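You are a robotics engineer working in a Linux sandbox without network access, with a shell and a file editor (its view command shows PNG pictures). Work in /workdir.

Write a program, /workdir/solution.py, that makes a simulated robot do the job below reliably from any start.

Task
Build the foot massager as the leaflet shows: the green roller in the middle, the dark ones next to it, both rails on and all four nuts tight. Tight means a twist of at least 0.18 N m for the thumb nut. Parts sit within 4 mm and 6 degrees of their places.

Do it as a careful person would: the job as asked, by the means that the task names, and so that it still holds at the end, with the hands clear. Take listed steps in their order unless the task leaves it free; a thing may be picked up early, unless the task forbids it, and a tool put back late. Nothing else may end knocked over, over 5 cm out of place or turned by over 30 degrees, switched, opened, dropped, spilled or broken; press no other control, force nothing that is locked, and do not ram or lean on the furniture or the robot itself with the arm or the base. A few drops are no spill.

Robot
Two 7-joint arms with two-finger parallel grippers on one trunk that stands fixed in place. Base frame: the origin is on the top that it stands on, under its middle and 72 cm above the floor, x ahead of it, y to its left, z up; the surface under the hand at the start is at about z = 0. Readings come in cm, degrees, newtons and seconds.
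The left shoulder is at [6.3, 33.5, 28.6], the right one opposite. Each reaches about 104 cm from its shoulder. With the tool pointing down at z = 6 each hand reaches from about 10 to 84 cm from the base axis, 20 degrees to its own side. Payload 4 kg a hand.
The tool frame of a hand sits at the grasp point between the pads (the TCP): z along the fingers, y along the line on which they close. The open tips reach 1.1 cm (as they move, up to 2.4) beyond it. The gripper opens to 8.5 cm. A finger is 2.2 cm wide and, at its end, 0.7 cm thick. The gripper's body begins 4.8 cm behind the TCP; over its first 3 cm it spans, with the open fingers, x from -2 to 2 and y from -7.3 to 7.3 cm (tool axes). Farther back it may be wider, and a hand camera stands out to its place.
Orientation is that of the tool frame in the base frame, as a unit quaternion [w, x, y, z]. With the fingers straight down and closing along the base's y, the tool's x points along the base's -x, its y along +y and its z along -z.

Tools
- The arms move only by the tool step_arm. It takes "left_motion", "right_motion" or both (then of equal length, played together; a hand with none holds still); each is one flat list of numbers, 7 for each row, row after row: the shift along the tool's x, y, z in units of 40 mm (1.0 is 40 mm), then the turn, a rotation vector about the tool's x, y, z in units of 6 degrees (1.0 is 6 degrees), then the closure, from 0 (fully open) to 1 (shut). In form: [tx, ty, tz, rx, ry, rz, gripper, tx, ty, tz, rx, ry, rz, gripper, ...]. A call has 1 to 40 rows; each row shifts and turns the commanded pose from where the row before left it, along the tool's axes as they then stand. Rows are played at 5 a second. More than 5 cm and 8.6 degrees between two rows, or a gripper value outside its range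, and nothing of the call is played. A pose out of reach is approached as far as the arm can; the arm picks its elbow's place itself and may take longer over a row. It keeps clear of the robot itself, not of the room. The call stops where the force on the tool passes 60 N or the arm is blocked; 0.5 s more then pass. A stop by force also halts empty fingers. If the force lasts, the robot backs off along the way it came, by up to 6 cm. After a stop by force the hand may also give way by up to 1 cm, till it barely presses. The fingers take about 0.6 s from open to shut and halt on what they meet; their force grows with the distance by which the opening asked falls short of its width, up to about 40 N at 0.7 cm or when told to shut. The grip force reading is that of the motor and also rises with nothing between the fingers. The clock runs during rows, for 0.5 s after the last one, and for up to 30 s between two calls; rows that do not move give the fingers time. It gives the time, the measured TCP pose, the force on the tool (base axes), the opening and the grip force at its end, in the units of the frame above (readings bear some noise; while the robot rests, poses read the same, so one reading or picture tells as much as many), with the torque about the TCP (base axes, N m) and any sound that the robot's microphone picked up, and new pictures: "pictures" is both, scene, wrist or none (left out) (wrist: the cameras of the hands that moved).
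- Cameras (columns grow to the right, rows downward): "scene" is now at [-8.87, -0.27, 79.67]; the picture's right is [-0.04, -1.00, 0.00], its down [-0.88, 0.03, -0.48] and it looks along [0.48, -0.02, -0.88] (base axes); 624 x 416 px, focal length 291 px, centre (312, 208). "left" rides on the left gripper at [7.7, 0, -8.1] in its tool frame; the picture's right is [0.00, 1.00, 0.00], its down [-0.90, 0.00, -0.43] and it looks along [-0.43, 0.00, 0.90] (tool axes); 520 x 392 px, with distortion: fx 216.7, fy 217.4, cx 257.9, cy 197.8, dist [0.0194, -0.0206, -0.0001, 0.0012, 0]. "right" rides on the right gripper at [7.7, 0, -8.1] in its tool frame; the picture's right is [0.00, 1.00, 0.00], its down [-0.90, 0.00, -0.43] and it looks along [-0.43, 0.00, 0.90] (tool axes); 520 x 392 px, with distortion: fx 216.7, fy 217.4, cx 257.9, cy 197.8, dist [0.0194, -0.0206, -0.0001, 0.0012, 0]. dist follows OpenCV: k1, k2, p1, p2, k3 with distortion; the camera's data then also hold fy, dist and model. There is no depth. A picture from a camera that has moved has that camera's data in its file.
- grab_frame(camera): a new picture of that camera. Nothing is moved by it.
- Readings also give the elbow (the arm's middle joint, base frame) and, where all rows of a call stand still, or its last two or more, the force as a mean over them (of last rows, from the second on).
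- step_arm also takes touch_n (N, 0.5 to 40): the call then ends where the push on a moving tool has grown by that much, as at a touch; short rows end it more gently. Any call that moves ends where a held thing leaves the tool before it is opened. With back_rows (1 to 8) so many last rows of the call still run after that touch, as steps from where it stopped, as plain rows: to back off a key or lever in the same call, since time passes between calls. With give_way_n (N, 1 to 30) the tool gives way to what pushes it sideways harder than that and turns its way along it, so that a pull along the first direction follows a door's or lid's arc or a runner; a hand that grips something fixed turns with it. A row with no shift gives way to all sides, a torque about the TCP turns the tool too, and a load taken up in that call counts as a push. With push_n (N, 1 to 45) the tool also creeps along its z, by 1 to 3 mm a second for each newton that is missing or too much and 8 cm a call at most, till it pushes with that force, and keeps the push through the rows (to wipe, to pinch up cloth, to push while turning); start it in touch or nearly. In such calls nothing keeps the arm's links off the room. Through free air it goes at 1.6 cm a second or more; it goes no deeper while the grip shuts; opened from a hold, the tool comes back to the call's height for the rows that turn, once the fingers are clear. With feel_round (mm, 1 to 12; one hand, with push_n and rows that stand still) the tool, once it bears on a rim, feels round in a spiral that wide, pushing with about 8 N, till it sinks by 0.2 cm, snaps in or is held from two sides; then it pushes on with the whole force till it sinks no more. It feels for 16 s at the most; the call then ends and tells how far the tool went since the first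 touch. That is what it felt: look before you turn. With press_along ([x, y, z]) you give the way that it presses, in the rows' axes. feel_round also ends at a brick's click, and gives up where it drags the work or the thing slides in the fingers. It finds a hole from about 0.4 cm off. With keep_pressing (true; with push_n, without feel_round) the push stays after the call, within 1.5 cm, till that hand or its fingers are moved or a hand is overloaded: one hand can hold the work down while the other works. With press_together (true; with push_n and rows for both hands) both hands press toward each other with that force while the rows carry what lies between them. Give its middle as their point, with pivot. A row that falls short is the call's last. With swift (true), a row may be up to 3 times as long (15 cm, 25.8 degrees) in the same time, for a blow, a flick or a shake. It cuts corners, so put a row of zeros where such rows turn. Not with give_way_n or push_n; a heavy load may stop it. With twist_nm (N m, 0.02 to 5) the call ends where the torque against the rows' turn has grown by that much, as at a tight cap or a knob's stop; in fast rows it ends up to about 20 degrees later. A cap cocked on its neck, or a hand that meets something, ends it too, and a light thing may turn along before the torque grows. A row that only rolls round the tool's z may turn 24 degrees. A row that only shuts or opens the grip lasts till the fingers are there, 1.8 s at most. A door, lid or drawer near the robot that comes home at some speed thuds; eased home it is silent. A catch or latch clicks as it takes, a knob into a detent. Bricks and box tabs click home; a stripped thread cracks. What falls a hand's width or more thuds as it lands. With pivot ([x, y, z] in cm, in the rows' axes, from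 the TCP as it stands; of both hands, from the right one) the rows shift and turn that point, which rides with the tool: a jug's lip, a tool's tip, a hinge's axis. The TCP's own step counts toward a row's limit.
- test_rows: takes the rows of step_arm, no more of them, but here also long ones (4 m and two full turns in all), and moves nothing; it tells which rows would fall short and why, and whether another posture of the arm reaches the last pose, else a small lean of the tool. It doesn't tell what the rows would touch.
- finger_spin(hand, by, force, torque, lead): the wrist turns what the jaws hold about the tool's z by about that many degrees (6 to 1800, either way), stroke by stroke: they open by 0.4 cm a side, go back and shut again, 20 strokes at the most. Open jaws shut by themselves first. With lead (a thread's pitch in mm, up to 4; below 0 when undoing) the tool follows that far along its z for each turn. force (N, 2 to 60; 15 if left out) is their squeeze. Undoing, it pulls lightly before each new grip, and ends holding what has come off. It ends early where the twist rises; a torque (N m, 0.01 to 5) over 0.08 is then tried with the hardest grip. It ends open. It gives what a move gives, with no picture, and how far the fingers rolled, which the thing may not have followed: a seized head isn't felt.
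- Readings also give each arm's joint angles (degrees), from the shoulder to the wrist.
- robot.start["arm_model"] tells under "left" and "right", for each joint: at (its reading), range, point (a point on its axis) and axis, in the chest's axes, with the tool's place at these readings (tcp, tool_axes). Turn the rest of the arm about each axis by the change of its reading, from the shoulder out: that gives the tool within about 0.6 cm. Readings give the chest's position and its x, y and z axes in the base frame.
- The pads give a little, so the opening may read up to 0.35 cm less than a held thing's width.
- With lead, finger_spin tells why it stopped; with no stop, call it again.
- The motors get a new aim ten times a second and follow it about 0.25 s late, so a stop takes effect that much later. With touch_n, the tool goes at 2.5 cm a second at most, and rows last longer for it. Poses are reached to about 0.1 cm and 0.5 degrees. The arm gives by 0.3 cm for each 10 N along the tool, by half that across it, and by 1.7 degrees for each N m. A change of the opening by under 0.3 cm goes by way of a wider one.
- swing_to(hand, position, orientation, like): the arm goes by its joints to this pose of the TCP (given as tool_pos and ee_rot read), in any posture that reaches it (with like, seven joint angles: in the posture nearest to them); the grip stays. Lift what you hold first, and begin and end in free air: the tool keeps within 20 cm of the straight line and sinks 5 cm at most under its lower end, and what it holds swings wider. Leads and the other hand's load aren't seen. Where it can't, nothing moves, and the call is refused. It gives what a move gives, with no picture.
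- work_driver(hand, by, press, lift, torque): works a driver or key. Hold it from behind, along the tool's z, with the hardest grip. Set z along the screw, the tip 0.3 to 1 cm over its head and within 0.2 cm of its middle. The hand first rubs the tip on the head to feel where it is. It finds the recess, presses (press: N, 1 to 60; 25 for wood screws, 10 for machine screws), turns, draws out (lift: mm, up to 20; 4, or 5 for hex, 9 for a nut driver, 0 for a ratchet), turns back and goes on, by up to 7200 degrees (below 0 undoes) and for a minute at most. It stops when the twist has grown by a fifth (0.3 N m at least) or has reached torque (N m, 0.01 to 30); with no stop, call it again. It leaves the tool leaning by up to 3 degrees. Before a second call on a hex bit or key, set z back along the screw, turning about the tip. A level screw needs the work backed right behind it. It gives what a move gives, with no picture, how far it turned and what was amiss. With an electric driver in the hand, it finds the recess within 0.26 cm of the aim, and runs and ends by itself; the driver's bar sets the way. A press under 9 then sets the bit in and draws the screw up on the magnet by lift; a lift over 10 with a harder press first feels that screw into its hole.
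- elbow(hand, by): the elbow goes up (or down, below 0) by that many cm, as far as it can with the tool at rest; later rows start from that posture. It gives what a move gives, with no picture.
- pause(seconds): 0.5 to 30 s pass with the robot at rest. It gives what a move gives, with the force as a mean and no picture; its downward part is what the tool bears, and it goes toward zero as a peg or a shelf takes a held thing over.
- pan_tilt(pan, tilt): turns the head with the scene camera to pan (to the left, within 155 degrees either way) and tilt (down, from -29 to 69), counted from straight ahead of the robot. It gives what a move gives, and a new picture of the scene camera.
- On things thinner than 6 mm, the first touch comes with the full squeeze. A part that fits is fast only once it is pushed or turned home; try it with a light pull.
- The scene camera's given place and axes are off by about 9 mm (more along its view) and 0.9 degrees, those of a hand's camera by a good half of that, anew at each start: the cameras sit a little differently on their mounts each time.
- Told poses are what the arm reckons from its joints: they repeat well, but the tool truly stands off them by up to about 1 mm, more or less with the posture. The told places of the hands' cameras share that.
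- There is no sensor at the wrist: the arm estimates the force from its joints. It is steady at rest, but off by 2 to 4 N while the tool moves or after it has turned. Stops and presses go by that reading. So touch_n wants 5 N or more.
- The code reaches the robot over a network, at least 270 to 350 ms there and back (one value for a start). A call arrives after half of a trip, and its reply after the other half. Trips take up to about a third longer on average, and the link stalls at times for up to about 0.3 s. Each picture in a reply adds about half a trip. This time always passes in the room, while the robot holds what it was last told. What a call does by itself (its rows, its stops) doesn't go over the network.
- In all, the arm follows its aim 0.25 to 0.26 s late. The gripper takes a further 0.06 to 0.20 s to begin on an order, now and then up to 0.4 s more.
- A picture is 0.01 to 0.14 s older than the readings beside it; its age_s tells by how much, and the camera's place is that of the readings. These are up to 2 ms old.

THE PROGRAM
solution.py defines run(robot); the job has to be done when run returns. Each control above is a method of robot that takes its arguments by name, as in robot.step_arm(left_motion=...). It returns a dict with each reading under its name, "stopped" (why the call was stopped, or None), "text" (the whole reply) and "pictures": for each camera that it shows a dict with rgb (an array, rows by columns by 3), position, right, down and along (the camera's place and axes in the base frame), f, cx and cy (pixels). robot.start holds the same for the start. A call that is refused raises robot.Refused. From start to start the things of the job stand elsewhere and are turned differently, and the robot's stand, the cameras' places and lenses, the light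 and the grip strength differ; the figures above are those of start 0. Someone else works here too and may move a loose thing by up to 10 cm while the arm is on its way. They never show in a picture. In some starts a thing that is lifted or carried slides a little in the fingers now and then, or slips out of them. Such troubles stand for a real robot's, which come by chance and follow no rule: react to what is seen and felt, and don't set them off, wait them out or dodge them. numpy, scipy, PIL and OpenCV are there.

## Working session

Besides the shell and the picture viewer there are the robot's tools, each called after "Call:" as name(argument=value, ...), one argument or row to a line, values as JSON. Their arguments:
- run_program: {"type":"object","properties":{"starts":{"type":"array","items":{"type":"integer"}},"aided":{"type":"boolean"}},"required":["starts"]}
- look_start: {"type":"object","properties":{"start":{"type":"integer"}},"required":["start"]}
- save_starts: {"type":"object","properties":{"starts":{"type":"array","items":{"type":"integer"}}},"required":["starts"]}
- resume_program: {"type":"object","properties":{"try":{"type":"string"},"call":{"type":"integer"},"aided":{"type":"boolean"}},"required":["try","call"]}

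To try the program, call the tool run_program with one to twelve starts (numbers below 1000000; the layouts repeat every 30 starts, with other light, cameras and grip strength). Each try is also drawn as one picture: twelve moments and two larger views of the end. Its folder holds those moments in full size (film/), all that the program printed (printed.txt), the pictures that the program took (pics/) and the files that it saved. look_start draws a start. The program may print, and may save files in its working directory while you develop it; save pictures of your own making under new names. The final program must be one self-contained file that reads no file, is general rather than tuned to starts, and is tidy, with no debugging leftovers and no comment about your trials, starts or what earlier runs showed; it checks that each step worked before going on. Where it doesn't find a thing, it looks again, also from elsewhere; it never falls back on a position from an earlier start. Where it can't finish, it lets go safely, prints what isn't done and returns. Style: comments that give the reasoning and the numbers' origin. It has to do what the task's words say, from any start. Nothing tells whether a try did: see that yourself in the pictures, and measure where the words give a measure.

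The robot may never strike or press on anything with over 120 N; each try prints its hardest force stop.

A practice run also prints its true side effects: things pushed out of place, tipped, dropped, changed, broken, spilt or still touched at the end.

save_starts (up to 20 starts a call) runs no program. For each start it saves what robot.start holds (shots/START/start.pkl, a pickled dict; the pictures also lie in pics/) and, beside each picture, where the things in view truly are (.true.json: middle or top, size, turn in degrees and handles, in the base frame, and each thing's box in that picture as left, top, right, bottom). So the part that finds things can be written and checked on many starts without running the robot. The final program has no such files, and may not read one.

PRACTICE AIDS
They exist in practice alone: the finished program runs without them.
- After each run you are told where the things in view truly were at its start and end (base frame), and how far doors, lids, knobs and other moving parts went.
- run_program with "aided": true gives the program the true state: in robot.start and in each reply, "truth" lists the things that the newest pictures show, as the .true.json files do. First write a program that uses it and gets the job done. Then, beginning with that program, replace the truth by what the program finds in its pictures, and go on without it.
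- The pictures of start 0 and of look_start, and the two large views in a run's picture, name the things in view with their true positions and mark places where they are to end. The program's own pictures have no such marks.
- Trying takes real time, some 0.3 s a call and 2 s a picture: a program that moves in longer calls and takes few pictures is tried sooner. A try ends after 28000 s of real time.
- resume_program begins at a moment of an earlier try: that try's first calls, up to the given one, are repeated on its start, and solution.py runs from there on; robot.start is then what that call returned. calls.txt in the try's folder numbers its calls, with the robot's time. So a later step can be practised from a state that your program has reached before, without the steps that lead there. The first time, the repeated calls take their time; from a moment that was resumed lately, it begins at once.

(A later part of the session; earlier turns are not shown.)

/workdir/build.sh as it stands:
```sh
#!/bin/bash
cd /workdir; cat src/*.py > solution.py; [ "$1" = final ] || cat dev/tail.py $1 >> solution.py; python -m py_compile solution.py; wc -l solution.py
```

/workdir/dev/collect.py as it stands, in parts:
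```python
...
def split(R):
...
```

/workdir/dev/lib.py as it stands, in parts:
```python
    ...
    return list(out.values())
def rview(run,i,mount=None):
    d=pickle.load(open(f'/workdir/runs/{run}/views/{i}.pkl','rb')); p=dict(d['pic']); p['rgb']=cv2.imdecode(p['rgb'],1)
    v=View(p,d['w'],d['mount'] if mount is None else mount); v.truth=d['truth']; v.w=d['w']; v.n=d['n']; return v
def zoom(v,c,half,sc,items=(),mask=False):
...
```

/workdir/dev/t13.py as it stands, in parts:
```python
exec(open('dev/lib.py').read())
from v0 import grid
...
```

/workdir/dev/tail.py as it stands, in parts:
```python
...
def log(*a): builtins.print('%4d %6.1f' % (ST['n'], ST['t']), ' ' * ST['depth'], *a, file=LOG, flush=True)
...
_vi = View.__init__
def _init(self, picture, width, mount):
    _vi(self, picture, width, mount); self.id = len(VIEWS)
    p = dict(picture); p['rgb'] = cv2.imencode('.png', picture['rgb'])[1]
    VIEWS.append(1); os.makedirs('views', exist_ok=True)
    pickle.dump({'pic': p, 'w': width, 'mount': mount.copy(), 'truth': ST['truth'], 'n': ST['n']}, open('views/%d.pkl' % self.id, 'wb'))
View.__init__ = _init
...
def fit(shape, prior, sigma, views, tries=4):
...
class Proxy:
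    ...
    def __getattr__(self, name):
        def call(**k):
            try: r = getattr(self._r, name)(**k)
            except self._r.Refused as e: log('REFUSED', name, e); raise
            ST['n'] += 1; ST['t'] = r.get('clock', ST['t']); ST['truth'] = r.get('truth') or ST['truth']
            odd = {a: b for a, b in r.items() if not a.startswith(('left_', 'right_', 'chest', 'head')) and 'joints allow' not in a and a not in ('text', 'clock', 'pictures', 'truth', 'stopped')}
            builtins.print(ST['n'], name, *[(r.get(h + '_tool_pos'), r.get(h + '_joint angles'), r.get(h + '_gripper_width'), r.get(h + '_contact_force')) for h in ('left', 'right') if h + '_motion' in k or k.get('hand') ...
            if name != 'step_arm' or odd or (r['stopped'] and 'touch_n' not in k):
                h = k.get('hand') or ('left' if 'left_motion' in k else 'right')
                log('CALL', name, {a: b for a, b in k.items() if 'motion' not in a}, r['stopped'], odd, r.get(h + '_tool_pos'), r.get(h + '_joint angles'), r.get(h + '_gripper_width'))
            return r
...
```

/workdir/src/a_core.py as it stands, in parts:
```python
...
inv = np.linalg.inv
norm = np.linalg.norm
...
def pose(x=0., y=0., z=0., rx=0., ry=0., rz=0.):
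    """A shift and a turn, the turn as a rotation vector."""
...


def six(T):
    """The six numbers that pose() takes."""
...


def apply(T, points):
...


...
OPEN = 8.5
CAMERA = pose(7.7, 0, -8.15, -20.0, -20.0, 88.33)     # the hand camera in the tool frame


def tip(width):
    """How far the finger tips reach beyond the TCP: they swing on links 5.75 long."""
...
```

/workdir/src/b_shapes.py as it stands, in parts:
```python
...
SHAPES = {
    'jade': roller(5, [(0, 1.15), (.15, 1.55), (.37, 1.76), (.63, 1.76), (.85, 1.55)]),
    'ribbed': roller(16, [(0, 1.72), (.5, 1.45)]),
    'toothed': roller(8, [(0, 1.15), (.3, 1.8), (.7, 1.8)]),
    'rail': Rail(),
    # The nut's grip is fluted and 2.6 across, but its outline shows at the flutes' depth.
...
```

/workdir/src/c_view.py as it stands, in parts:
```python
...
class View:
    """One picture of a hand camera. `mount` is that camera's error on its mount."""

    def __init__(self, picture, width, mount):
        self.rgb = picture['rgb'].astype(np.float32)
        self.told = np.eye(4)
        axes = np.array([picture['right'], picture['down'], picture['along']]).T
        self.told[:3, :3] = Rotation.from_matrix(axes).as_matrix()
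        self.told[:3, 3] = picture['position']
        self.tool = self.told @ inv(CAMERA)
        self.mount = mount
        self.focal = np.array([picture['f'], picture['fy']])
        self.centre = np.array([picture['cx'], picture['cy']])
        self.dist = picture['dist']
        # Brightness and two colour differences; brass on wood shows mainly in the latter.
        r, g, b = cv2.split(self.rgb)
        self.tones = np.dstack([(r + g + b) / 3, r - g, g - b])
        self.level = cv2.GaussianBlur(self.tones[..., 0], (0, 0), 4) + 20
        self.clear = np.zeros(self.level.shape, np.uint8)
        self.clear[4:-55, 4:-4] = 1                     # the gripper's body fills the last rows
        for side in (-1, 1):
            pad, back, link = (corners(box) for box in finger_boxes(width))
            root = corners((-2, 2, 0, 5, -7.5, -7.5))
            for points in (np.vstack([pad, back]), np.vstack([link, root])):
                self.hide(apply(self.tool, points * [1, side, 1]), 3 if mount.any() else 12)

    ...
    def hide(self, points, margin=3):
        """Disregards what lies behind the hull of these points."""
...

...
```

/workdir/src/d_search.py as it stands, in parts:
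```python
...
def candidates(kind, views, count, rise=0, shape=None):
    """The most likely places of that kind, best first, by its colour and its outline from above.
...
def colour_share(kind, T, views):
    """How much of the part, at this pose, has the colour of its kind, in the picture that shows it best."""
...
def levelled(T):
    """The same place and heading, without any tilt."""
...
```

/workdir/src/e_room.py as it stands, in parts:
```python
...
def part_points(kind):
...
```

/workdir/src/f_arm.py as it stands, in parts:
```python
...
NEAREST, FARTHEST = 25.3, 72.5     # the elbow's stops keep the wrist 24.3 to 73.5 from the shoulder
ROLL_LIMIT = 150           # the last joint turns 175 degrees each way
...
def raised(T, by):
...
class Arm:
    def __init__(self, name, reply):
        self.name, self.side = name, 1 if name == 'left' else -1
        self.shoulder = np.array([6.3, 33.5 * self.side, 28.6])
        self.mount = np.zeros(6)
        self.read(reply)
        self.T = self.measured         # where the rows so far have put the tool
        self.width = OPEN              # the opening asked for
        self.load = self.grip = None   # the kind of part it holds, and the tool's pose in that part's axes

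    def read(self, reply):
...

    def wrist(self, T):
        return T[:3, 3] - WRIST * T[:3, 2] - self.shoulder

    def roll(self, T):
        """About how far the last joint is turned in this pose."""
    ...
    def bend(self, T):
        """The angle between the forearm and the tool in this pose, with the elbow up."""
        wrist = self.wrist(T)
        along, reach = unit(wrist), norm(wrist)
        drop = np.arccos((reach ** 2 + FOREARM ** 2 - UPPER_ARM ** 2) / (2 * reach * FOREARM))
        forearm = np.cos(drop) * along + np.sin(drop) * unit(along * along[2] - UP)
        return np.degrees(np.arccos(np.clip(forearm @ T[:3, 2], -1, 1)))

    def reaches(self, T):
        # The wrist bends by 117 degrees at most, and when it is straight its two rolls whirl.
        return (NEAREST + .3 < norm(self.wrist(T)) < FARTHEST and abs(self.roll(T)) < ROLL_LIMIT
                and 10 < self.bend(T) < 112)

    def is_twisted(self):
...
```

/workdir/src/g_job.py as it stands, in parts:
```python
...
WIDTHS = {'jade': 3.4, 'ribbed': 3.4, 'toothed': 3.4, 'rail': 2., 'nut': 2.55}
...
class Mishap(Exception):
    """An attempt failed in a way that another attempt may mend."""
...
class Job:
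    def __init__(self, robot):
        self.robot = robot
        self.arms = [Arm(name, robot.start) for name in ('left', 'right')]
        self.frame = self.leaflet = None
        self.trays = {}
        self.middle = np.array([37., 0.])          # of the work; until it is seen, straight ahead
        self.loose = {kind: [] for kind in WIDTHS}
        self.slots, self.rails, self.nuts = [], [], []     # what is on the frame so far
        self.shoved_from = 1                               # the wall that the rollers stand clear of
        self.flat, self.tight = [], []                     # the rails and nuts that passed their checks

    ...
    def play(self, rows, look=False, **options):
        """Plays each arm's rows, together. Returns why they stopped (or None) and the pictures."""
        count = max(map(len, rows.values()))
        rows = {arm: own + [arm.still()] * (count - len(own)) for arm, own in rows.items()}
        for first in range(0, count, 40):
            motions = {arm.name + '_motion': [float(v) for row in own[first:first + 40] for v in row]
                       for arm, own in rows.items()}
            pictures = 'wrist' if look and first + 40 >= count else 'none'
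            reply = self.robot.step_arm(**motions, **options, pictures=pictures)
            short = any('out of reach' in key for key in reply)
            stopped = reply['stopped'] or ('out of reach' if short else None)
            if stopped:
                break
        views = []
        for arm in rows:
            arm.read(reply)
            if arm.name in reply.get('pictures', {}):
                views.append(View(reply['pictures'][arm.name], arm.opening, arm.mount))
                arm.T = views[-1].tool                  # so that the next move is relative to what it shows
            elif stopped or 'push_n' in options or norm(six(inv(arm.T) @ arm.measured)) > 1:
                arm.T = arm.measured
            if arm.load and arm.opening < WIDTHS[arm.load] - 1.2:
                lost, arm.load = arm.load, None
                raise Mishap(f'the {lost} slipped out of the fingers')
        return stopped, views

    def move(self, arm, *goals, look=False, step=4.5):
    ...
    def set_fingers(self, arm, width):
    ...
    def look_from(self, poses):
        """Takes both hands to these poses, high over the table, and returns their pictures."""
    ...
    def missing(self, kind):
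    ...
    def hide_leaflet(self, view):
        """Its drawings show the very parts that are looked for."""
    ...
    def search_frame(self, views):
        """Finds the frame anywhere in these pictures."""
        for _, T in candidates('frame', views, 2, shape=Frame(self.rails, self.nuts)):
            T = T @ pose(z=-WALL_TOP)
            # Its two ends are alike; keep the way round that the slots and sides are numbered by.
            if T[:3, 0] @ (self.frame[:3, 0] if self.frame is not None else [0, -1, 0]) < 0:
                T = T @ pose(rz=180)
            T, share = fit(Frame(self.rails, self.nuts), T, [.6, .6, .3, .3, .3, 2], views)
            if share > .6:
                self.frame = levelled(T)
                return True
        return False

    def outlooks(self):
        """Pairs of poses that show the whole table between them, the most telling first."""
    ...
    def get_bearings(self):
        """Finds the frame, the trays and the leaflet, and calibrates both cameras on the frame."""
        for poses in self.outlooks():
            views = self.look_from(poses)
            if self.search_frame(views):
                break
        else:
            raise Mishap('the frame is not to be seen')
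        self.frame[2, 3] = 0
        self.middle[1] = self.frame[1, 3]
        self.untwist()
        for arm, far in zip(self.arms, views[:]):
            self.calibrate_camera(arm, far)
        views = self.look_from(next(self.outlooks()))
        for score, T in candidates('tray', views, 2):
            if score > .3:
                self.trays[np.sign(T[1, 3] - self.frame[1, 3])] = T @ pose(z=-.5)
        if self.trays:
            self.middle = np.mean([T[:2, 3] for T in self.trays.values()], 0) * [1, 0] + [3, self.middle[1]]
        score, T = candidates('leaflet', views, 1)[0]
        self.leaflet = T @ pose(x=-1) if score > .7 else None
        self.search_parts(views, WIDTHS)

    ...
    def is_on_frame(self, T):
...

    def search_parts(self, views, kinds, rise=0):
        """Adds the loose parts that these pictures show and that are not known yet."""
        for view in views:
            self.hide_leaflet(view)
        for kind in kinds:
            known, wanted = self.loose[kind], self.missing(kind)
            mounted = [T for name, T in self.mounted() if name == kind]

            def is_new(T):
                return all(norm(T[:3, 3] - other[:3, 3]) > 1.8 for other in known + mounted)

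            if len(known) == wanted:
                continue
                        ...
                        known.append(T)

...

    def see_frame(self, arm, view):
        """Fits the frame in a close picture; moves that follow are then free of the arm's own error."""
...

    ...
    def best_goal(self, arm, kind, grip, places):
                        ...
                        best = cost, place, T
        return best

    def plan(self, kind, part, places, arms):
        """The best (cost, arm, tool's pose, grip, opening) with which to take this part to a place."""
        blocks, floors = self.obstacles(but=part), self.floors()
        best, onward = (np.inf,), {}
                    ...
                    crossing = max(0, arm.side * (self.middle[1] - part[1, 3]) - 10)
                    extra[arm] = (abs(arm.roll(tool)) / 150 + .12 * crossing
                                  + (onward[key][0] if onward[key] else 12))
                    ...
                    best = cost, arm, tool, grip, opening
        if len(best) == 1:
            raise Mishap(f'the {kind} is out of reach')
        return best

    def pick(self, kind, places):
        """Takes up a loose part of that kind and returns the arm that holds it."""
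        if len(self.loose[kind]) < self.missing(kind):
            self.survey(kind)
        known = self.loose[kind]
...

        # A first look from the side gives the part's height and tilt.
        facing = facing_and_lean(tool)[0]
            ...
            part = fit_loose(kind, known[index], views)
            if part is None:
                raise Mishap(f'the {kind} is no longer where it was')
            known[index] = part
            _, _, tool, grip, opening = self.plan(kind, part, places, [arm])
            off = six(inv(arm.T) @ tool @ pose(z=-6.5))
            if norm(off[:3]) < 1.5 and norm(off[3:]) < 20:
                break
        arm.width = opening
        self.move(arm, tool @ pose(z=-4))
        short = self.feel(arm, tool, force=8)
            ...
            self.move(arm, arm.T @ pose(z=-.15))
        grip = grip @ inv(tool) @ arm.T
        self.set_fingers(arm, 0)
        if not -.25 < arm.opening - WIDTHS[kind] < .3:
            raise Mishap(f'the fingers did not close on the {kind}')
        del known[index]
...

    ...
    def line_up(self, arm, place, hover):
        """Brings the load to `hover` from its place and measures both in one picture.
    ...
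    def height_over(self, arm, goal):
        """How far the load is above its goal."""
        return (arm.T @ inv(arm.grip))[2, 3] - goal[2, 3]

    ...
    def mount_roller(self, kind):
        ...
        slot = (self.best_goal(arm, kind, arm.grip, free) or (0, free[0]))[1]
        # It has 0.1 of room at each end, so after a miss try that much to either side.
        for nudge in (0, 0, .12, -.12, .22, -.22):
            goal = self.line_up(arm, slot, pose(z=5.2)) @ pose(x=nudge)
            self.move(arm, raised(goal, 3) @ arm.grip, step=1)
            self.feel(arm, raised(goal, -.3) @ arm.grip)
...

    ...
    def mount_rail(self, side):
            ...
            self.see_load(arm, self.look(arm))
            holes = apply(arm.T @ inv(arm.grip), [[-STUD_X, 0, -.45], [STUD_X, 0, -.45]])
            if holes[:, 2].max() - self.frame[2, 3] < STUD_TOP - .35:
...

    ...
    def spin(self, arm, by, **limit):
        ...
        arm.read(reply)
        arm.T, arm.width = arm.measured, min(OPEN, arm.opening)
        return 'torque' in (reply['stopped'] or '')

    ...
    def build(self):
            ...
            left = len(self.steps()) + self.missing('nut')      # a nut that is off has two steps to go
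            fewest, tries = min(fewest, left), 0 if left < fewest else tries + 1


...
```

View /workdir/v/a.png

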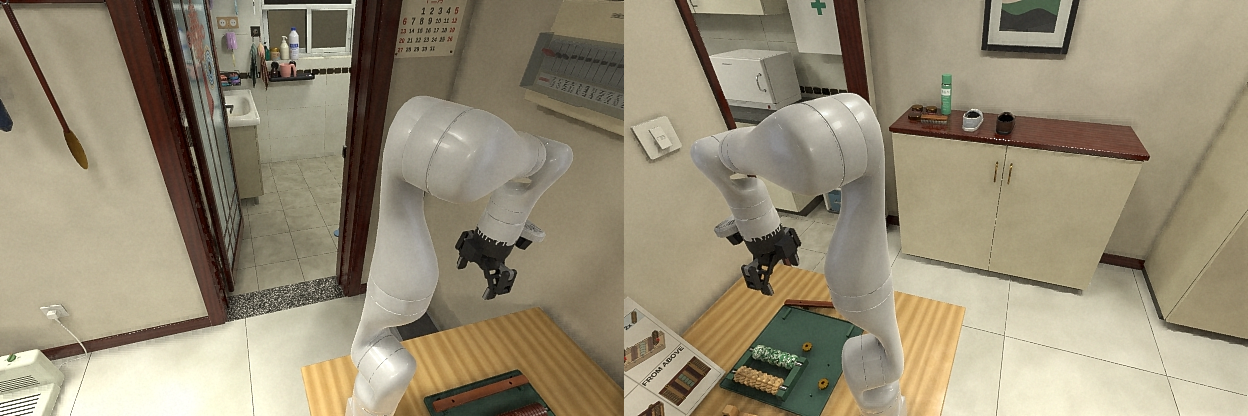

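```bash
cd /workdir && cat > dev/ed.py <<'E'
class Ed:
    def __init__(s,f): s.f='/workdir/'+f; s.s=open(s.f).read()
    def __enter__(s): return s
    def __exit__(s,t,*a):
        if t is None: open(s.f,'w').write(s.s)
    def sub(s,a,b,n=1):
        assert s.s.count(a)==n,(s.s.count(a),a); s.s=s.s.replace(a,b)
    def between(s,a,b,new):
        i=s.s.index(a); j=s.s.index(b,i) if b else len(s.s); s.s=s.s[:i]+new+s.s[j:]
E
cat > /tmp/edit.py <<'E'
exec(open('/workdir/dev/ed.py').read())
with Ed('src/a_core.py') as e:
    e.sub("CAMERA = pose(7.7, 0, -8.15, -20.0, -20.0, 88.33)     # the hand camera in the tool frame\n","")
with Ed('src/c_view.py') as e:
    e.sub("def __init__(self, picture, width, mount):","def __init__(self, picture, tool, width, mount):")
    e.sub("        self.tool = self.told @ inv(CAMERA)\n        self.mount = mount\n","        self.tool, self.mount = tool, mount\n")
with Ed('src/f_arm.py') as e:
    e.sub('''        self.T = self.measured         # where the rows so far have put the tool
''','''        self.T = self.measured         # where the rows so far have put the tool
        self.readings = 1              # how many readings that rests on
''')
    e.sub('''    def wrist(self, T):''','''    def settle(self, afresh):
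        """Brings T into line with the reading. Each move ends about 0.05 off, each time in another
        direction, so readings are averaged, unless the tool was stopped or moved by other means."""
        off = six(inv(self.T) @ self.measured)
        self.readings = 1 if afresh or norm(off[:3]) > .4 or norm(off[3:]) > 2 else min(self.readings + 1, 4)
        self.T = self.T @ pose(*off / self.readings)

    def wrist(self, T):''')
    e.sub('''        # The wrist bends by 117 degrees at most, and when it is straight its two rolls whirl.
        return (NEAREST + .3 < norm(self.wrist(T)) < FARTHEST and abs(self.roll(T)) < ROLL_LIMIT
                and 10 < self.bend(T) < 112)
''','''        wrist = self.wrist(T)
        from_other = norm(wrist[:2] + [0, 2 * self.shoulder[1]])    # nearer than 17 it meets the other arm
        # The wrist bends by 117 degrees at most, and when it is straight its two rolls whirl.
        return (NEAREST + .3 < norm(wrist) < FARTHEST and from_other > 17 and abs(self.roll(T)) < ROLL_LIMIT
                and 10 < self.bend(T) < 112)
''')
with Ed('src/g_job.py') as e:
    e.between('''            arm.read(reply)
            if arm.name in reply''','''            if arm.load and arm.opening''','''            arm.read(reply)
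            arm.settle(stopped or 'push_n' in options)
            if arm.name in reply.get('pictures', {}):
                views.append(View(reply['pictures'][arm.name], arm.measured, arm.opening, arm.mount))
''')
    e.sub('''0.]))
            arm.T = arm.measured
''','''0.]))
            arm.settle(True)
''')
    e.sub('''        arm.T, arm.width = arm.measured, min(OPEN, arm.opening)
''','''        arm.settle(True)
        arm.width = min(OPEN, arm.opening)
''')
    e.sub("return (arm.T @ inv(arm.grip))[2, 3] - goal[2, 3]","return (arm.measured @ inv(arm.grip))[2, 3] - goal[2, 3]")
    e.sub("holes = apply(arm.T @ inv(arm.grip)","holes = apply(arm.measured @ inv(arm.grip)")
    e.sub('''        grip = grip @ inv(tool) @ arm.T
        self.set_fingers(arm, 0)
''','''        self.set_fingers(arm, 0)
        grip = grip @ inv(tool) @ arm.measured
''')
    e.sub('''            if share > .6:
                self.frame = levelled(T)
''','''            if share > .6:
                self.frame = raised(levelled(T), -T[2, 3])
''')
    e.sub("        self.frame[2, 3] = 0\n","")
    e.sub('''        self.loose = {kind: [] for kind in WIDTHS}
        self.slots''','''        self.loose = {kind: [] for kind in WIDTHS}
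        self.doubts = []                                   # (kind, pose) of parts that a close look didn't find
        self.setbacks = {arm: 0 for arm in self.arms}      # how often each arm has picked for this step
        self.slots''')
    e.between("    def search_parts","    def see_frame",'''    def doubt(self, kind, T):
        return sum(name == kind and norm(T[:2, 3] - other[:2, 3]) < 2 for name, other in self.doubts)

    def all_found(self, kind):
        return sum(not self.doubt(kind, T) for T in self.loose[kind]) >= self.missing(kind)

    def search_parts(self, views, kinds, rise=0):
        """Adds the loose parts that these pictures show and that are not known yet.
        With a `rise` it looks for those that have fallen onto the frame."""
        for view in views:
            self.hide_leaflet(view)
            for kind, T in [] if rise else self.mounted():
                view.hide(apply(T, part_points(kind)))
        for kind in (kind for kind in kinds if not self.all_found(kind)):
            known, mounted = self.loose[kind], [T for name, T in self.mounted() if name == kind]

            def is_new(T):
                return all(norm(T[:3, 3] - other[:3, 3]) > 1.8 for other in known + mounted)

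            sigma = np.array({'rail': [1, .4, .6, 12, 4, 1.5], 'nut': [.3, .3, .3, 3, 3, 0]}.get(
                kind, [.5, .4, .5, 0, 5, 3])) * ([1, 1, 2, 1, 2, 1] if rise else 1)
            for score, T in candidates(kind, views, self.missing(kind) + len(mounted) + 2, rise):
                if score > .45 and is_new(T) and (self.is_on_frame(T) or not rise) and not self.all_found(kind):
                    T, share = fit(SHAPES[kind], raised(T, -.7 * (kind == 'nut')), sigma, views, 2)
                    if share > .52 and is_new(T) and colour_share(kind, T, views) > .5:
                        known.append(T)

    def survey(self, kind):
        """Looks the table over afresh, from more and more places, until all parts of that kind are found."""
        self.loose = {name: [] for name in WIDTHS}
        for number, poses in enumerate(self.outlooks()):
            views = self.look_from(poses)
            if number == 0:
                self.search_frame(views)
            if number >= 3:
                self.search_parts(views, [kind], rise=4)
            self.search_parts(views, WIDTHS)
            if self.all_found(kind):
                break
        if not self.loose[kind]:
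            raise Mishap(f'no loose {kind} is to be seen')

''')
    e.sub("extra[arm] = (abs(arm.roll(tool)) / 150 + .12 * crossing","extra[arm] = (abs(arm.roll(tool)) / 150 + .12 * crossing + 1.5 * self.setbacks[arm]")
    e.between("        if len(self.loose[kind]) < self.missing(kind):\n            self.survey","        # A first look",'''        if not self.all_found(kind):
            self.survey(kind)
        known = self.loose[kind]
        plans = [self.plan(kind, T, places, self.arms) for T in known]
        # One that lies on the frame is in the way of the others, so it goes first.
        index = int(np.argmin([plan[0] - 50 * self.is_on_frame(T) + 100 * self.doubt(kind, T)
                               for plan, T in zip(plans, known)]))
        if len(plans[index]) == 1:
            raise Mishap(f'the {kind} is out of reach')
        _, arm, tool, grip, opening = plans[index]
        self.setbacks[arm] += 1

''')
    e.sub('''        if len(best) == 1:
            raise Mishap(f'the {kind} is out of reach')
        return best
''','''        return best
''')
    e.sub('''            if part is None:
                raise Mishap(f'the {kind} is no longer where it was')
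            known[index] = part
            _, _, tool, grip, opening = self.plan(kind, part, places, [arm])
''','''            if part is None:
                self.doubts.append((kind, known[index]))
                raise Mishap(f'the {kind} is not where it seemed to be')
            known[index] = part
            plan = self.plan(kind, part, places, [arm])
            if len(plan) == 1:
                raise Mishap(f'the {arm.name} arm cannot grip the {kind}')
            tool, grip, opening = plan[2:]
''')
    e.sub('''        """The best (cost, arm, tool's pose, grip, opening) with which to take this part to a place."""''','''        """The best (cost, arm, tool's pose, grip, opening) with which to take this part to a place.
        If there is none, it is only an infinite cost."""''')
    e.between("        # It has 0.1 of room at each end","            self.move(arm, raised(goal, 3) @ arm.grip, step=1)",'''        nudge, grip = 0, None
        for _ in range(4):
            goal = self.line_up(arm, slot, pose(z=5.2))
            # It has 0.1 of room at each end. The end that met a wall has been tipped up in the fingers.
            if grip is not None:
                nudge += .05 * np.clip(six(grip @ inv(arm.grip))[4], -1, 1)
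            goal, grip = goal @ pose(x=nudge), arm.grip
''')
    e.sub("""            fewest, tries = min(fewest, left), 0 if left < fewest else tries + 1
""","""            tries += 1
            if left < fewest:
                fewest, tries, self.setbacks = left, 0, {arm: 0 for arm in self.arms}
""")
with Ed('dev/tail.py') as e:
    e.sub("def _init(self, picture, width, mount):\n    _vi(self, picture, width, mount)","def _init(self, picture, tool, width, mount):\n    _vi(self, picture, tool, width, mount)")
    e.sub("'w': width,","'w': width, 'tool': tool,")
    e.sub("if name != 'step_arm' or odd or","odd = {a: b for a, b in odd.items() if 'changed by as much' not in a + str(b) and not ('touch_n' in k and a.startswith('stopped in row'))}\n            if name != 'step_arm' or odd or")
with Ed('dev/lib.py') as e:
    e.sub("v=View(p,d['w'],","v=View(p,d.get('tool') if 'tool' in d else toolof(p),d['w'],")
    e.sub("def rview(","""CAMERA = pose(7.7, 0, -8.15, -20.0, -20.0, 88.33)
def toolof(p):
    T=np.eye(4); T[:3,:3]=Rotation.from_matrix(np.array([p['right'],p['down'],p['along']]).T).as_matrix(); T[:3,3]=p['position']; return T@inv(CAMERA)
def rview(""")
E
python /tmp/edit.py && ./build.sh && cat > dev/sum.sh <<'E'
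#!/bin/bash
# summary of a run's logs
for d in /workdir/runs/$1_start*; do echo "== $(basename $d) $(tail -n1 $d/log.txt)"; grep "height_over\|> mount_\|feel_round\|nut_height\|> straighten\|check_rail \[v\|> put_down\|> survey\|PRINT\|> shove" $d/log.txt | awk '{ if ($3==">") printf "|%d %s: ", $2, substr($4,1,12); else if ($3=="CALL") printf "FR "; else if ($3=="PRINT") printf "!! "; else if ($3=="fit") { match($0, /\] \[[^]]*\]/); split(substr($0,RSTART+3,RLENGTH-4),a," "); printf "[z%s p%s] ", a[3], a[5] } else if ($3=="nut_height") printf "NH%s ", $9; else if ($NF!=last) printf "%s ", $NF; last=$NF }' | sed 's/mount_//g; s/straighten: /S /g; s/shove_roller: /sh /g'; echo; done
E
chmod +x dev/sum.sh
```

```text
1544 solution.py
```

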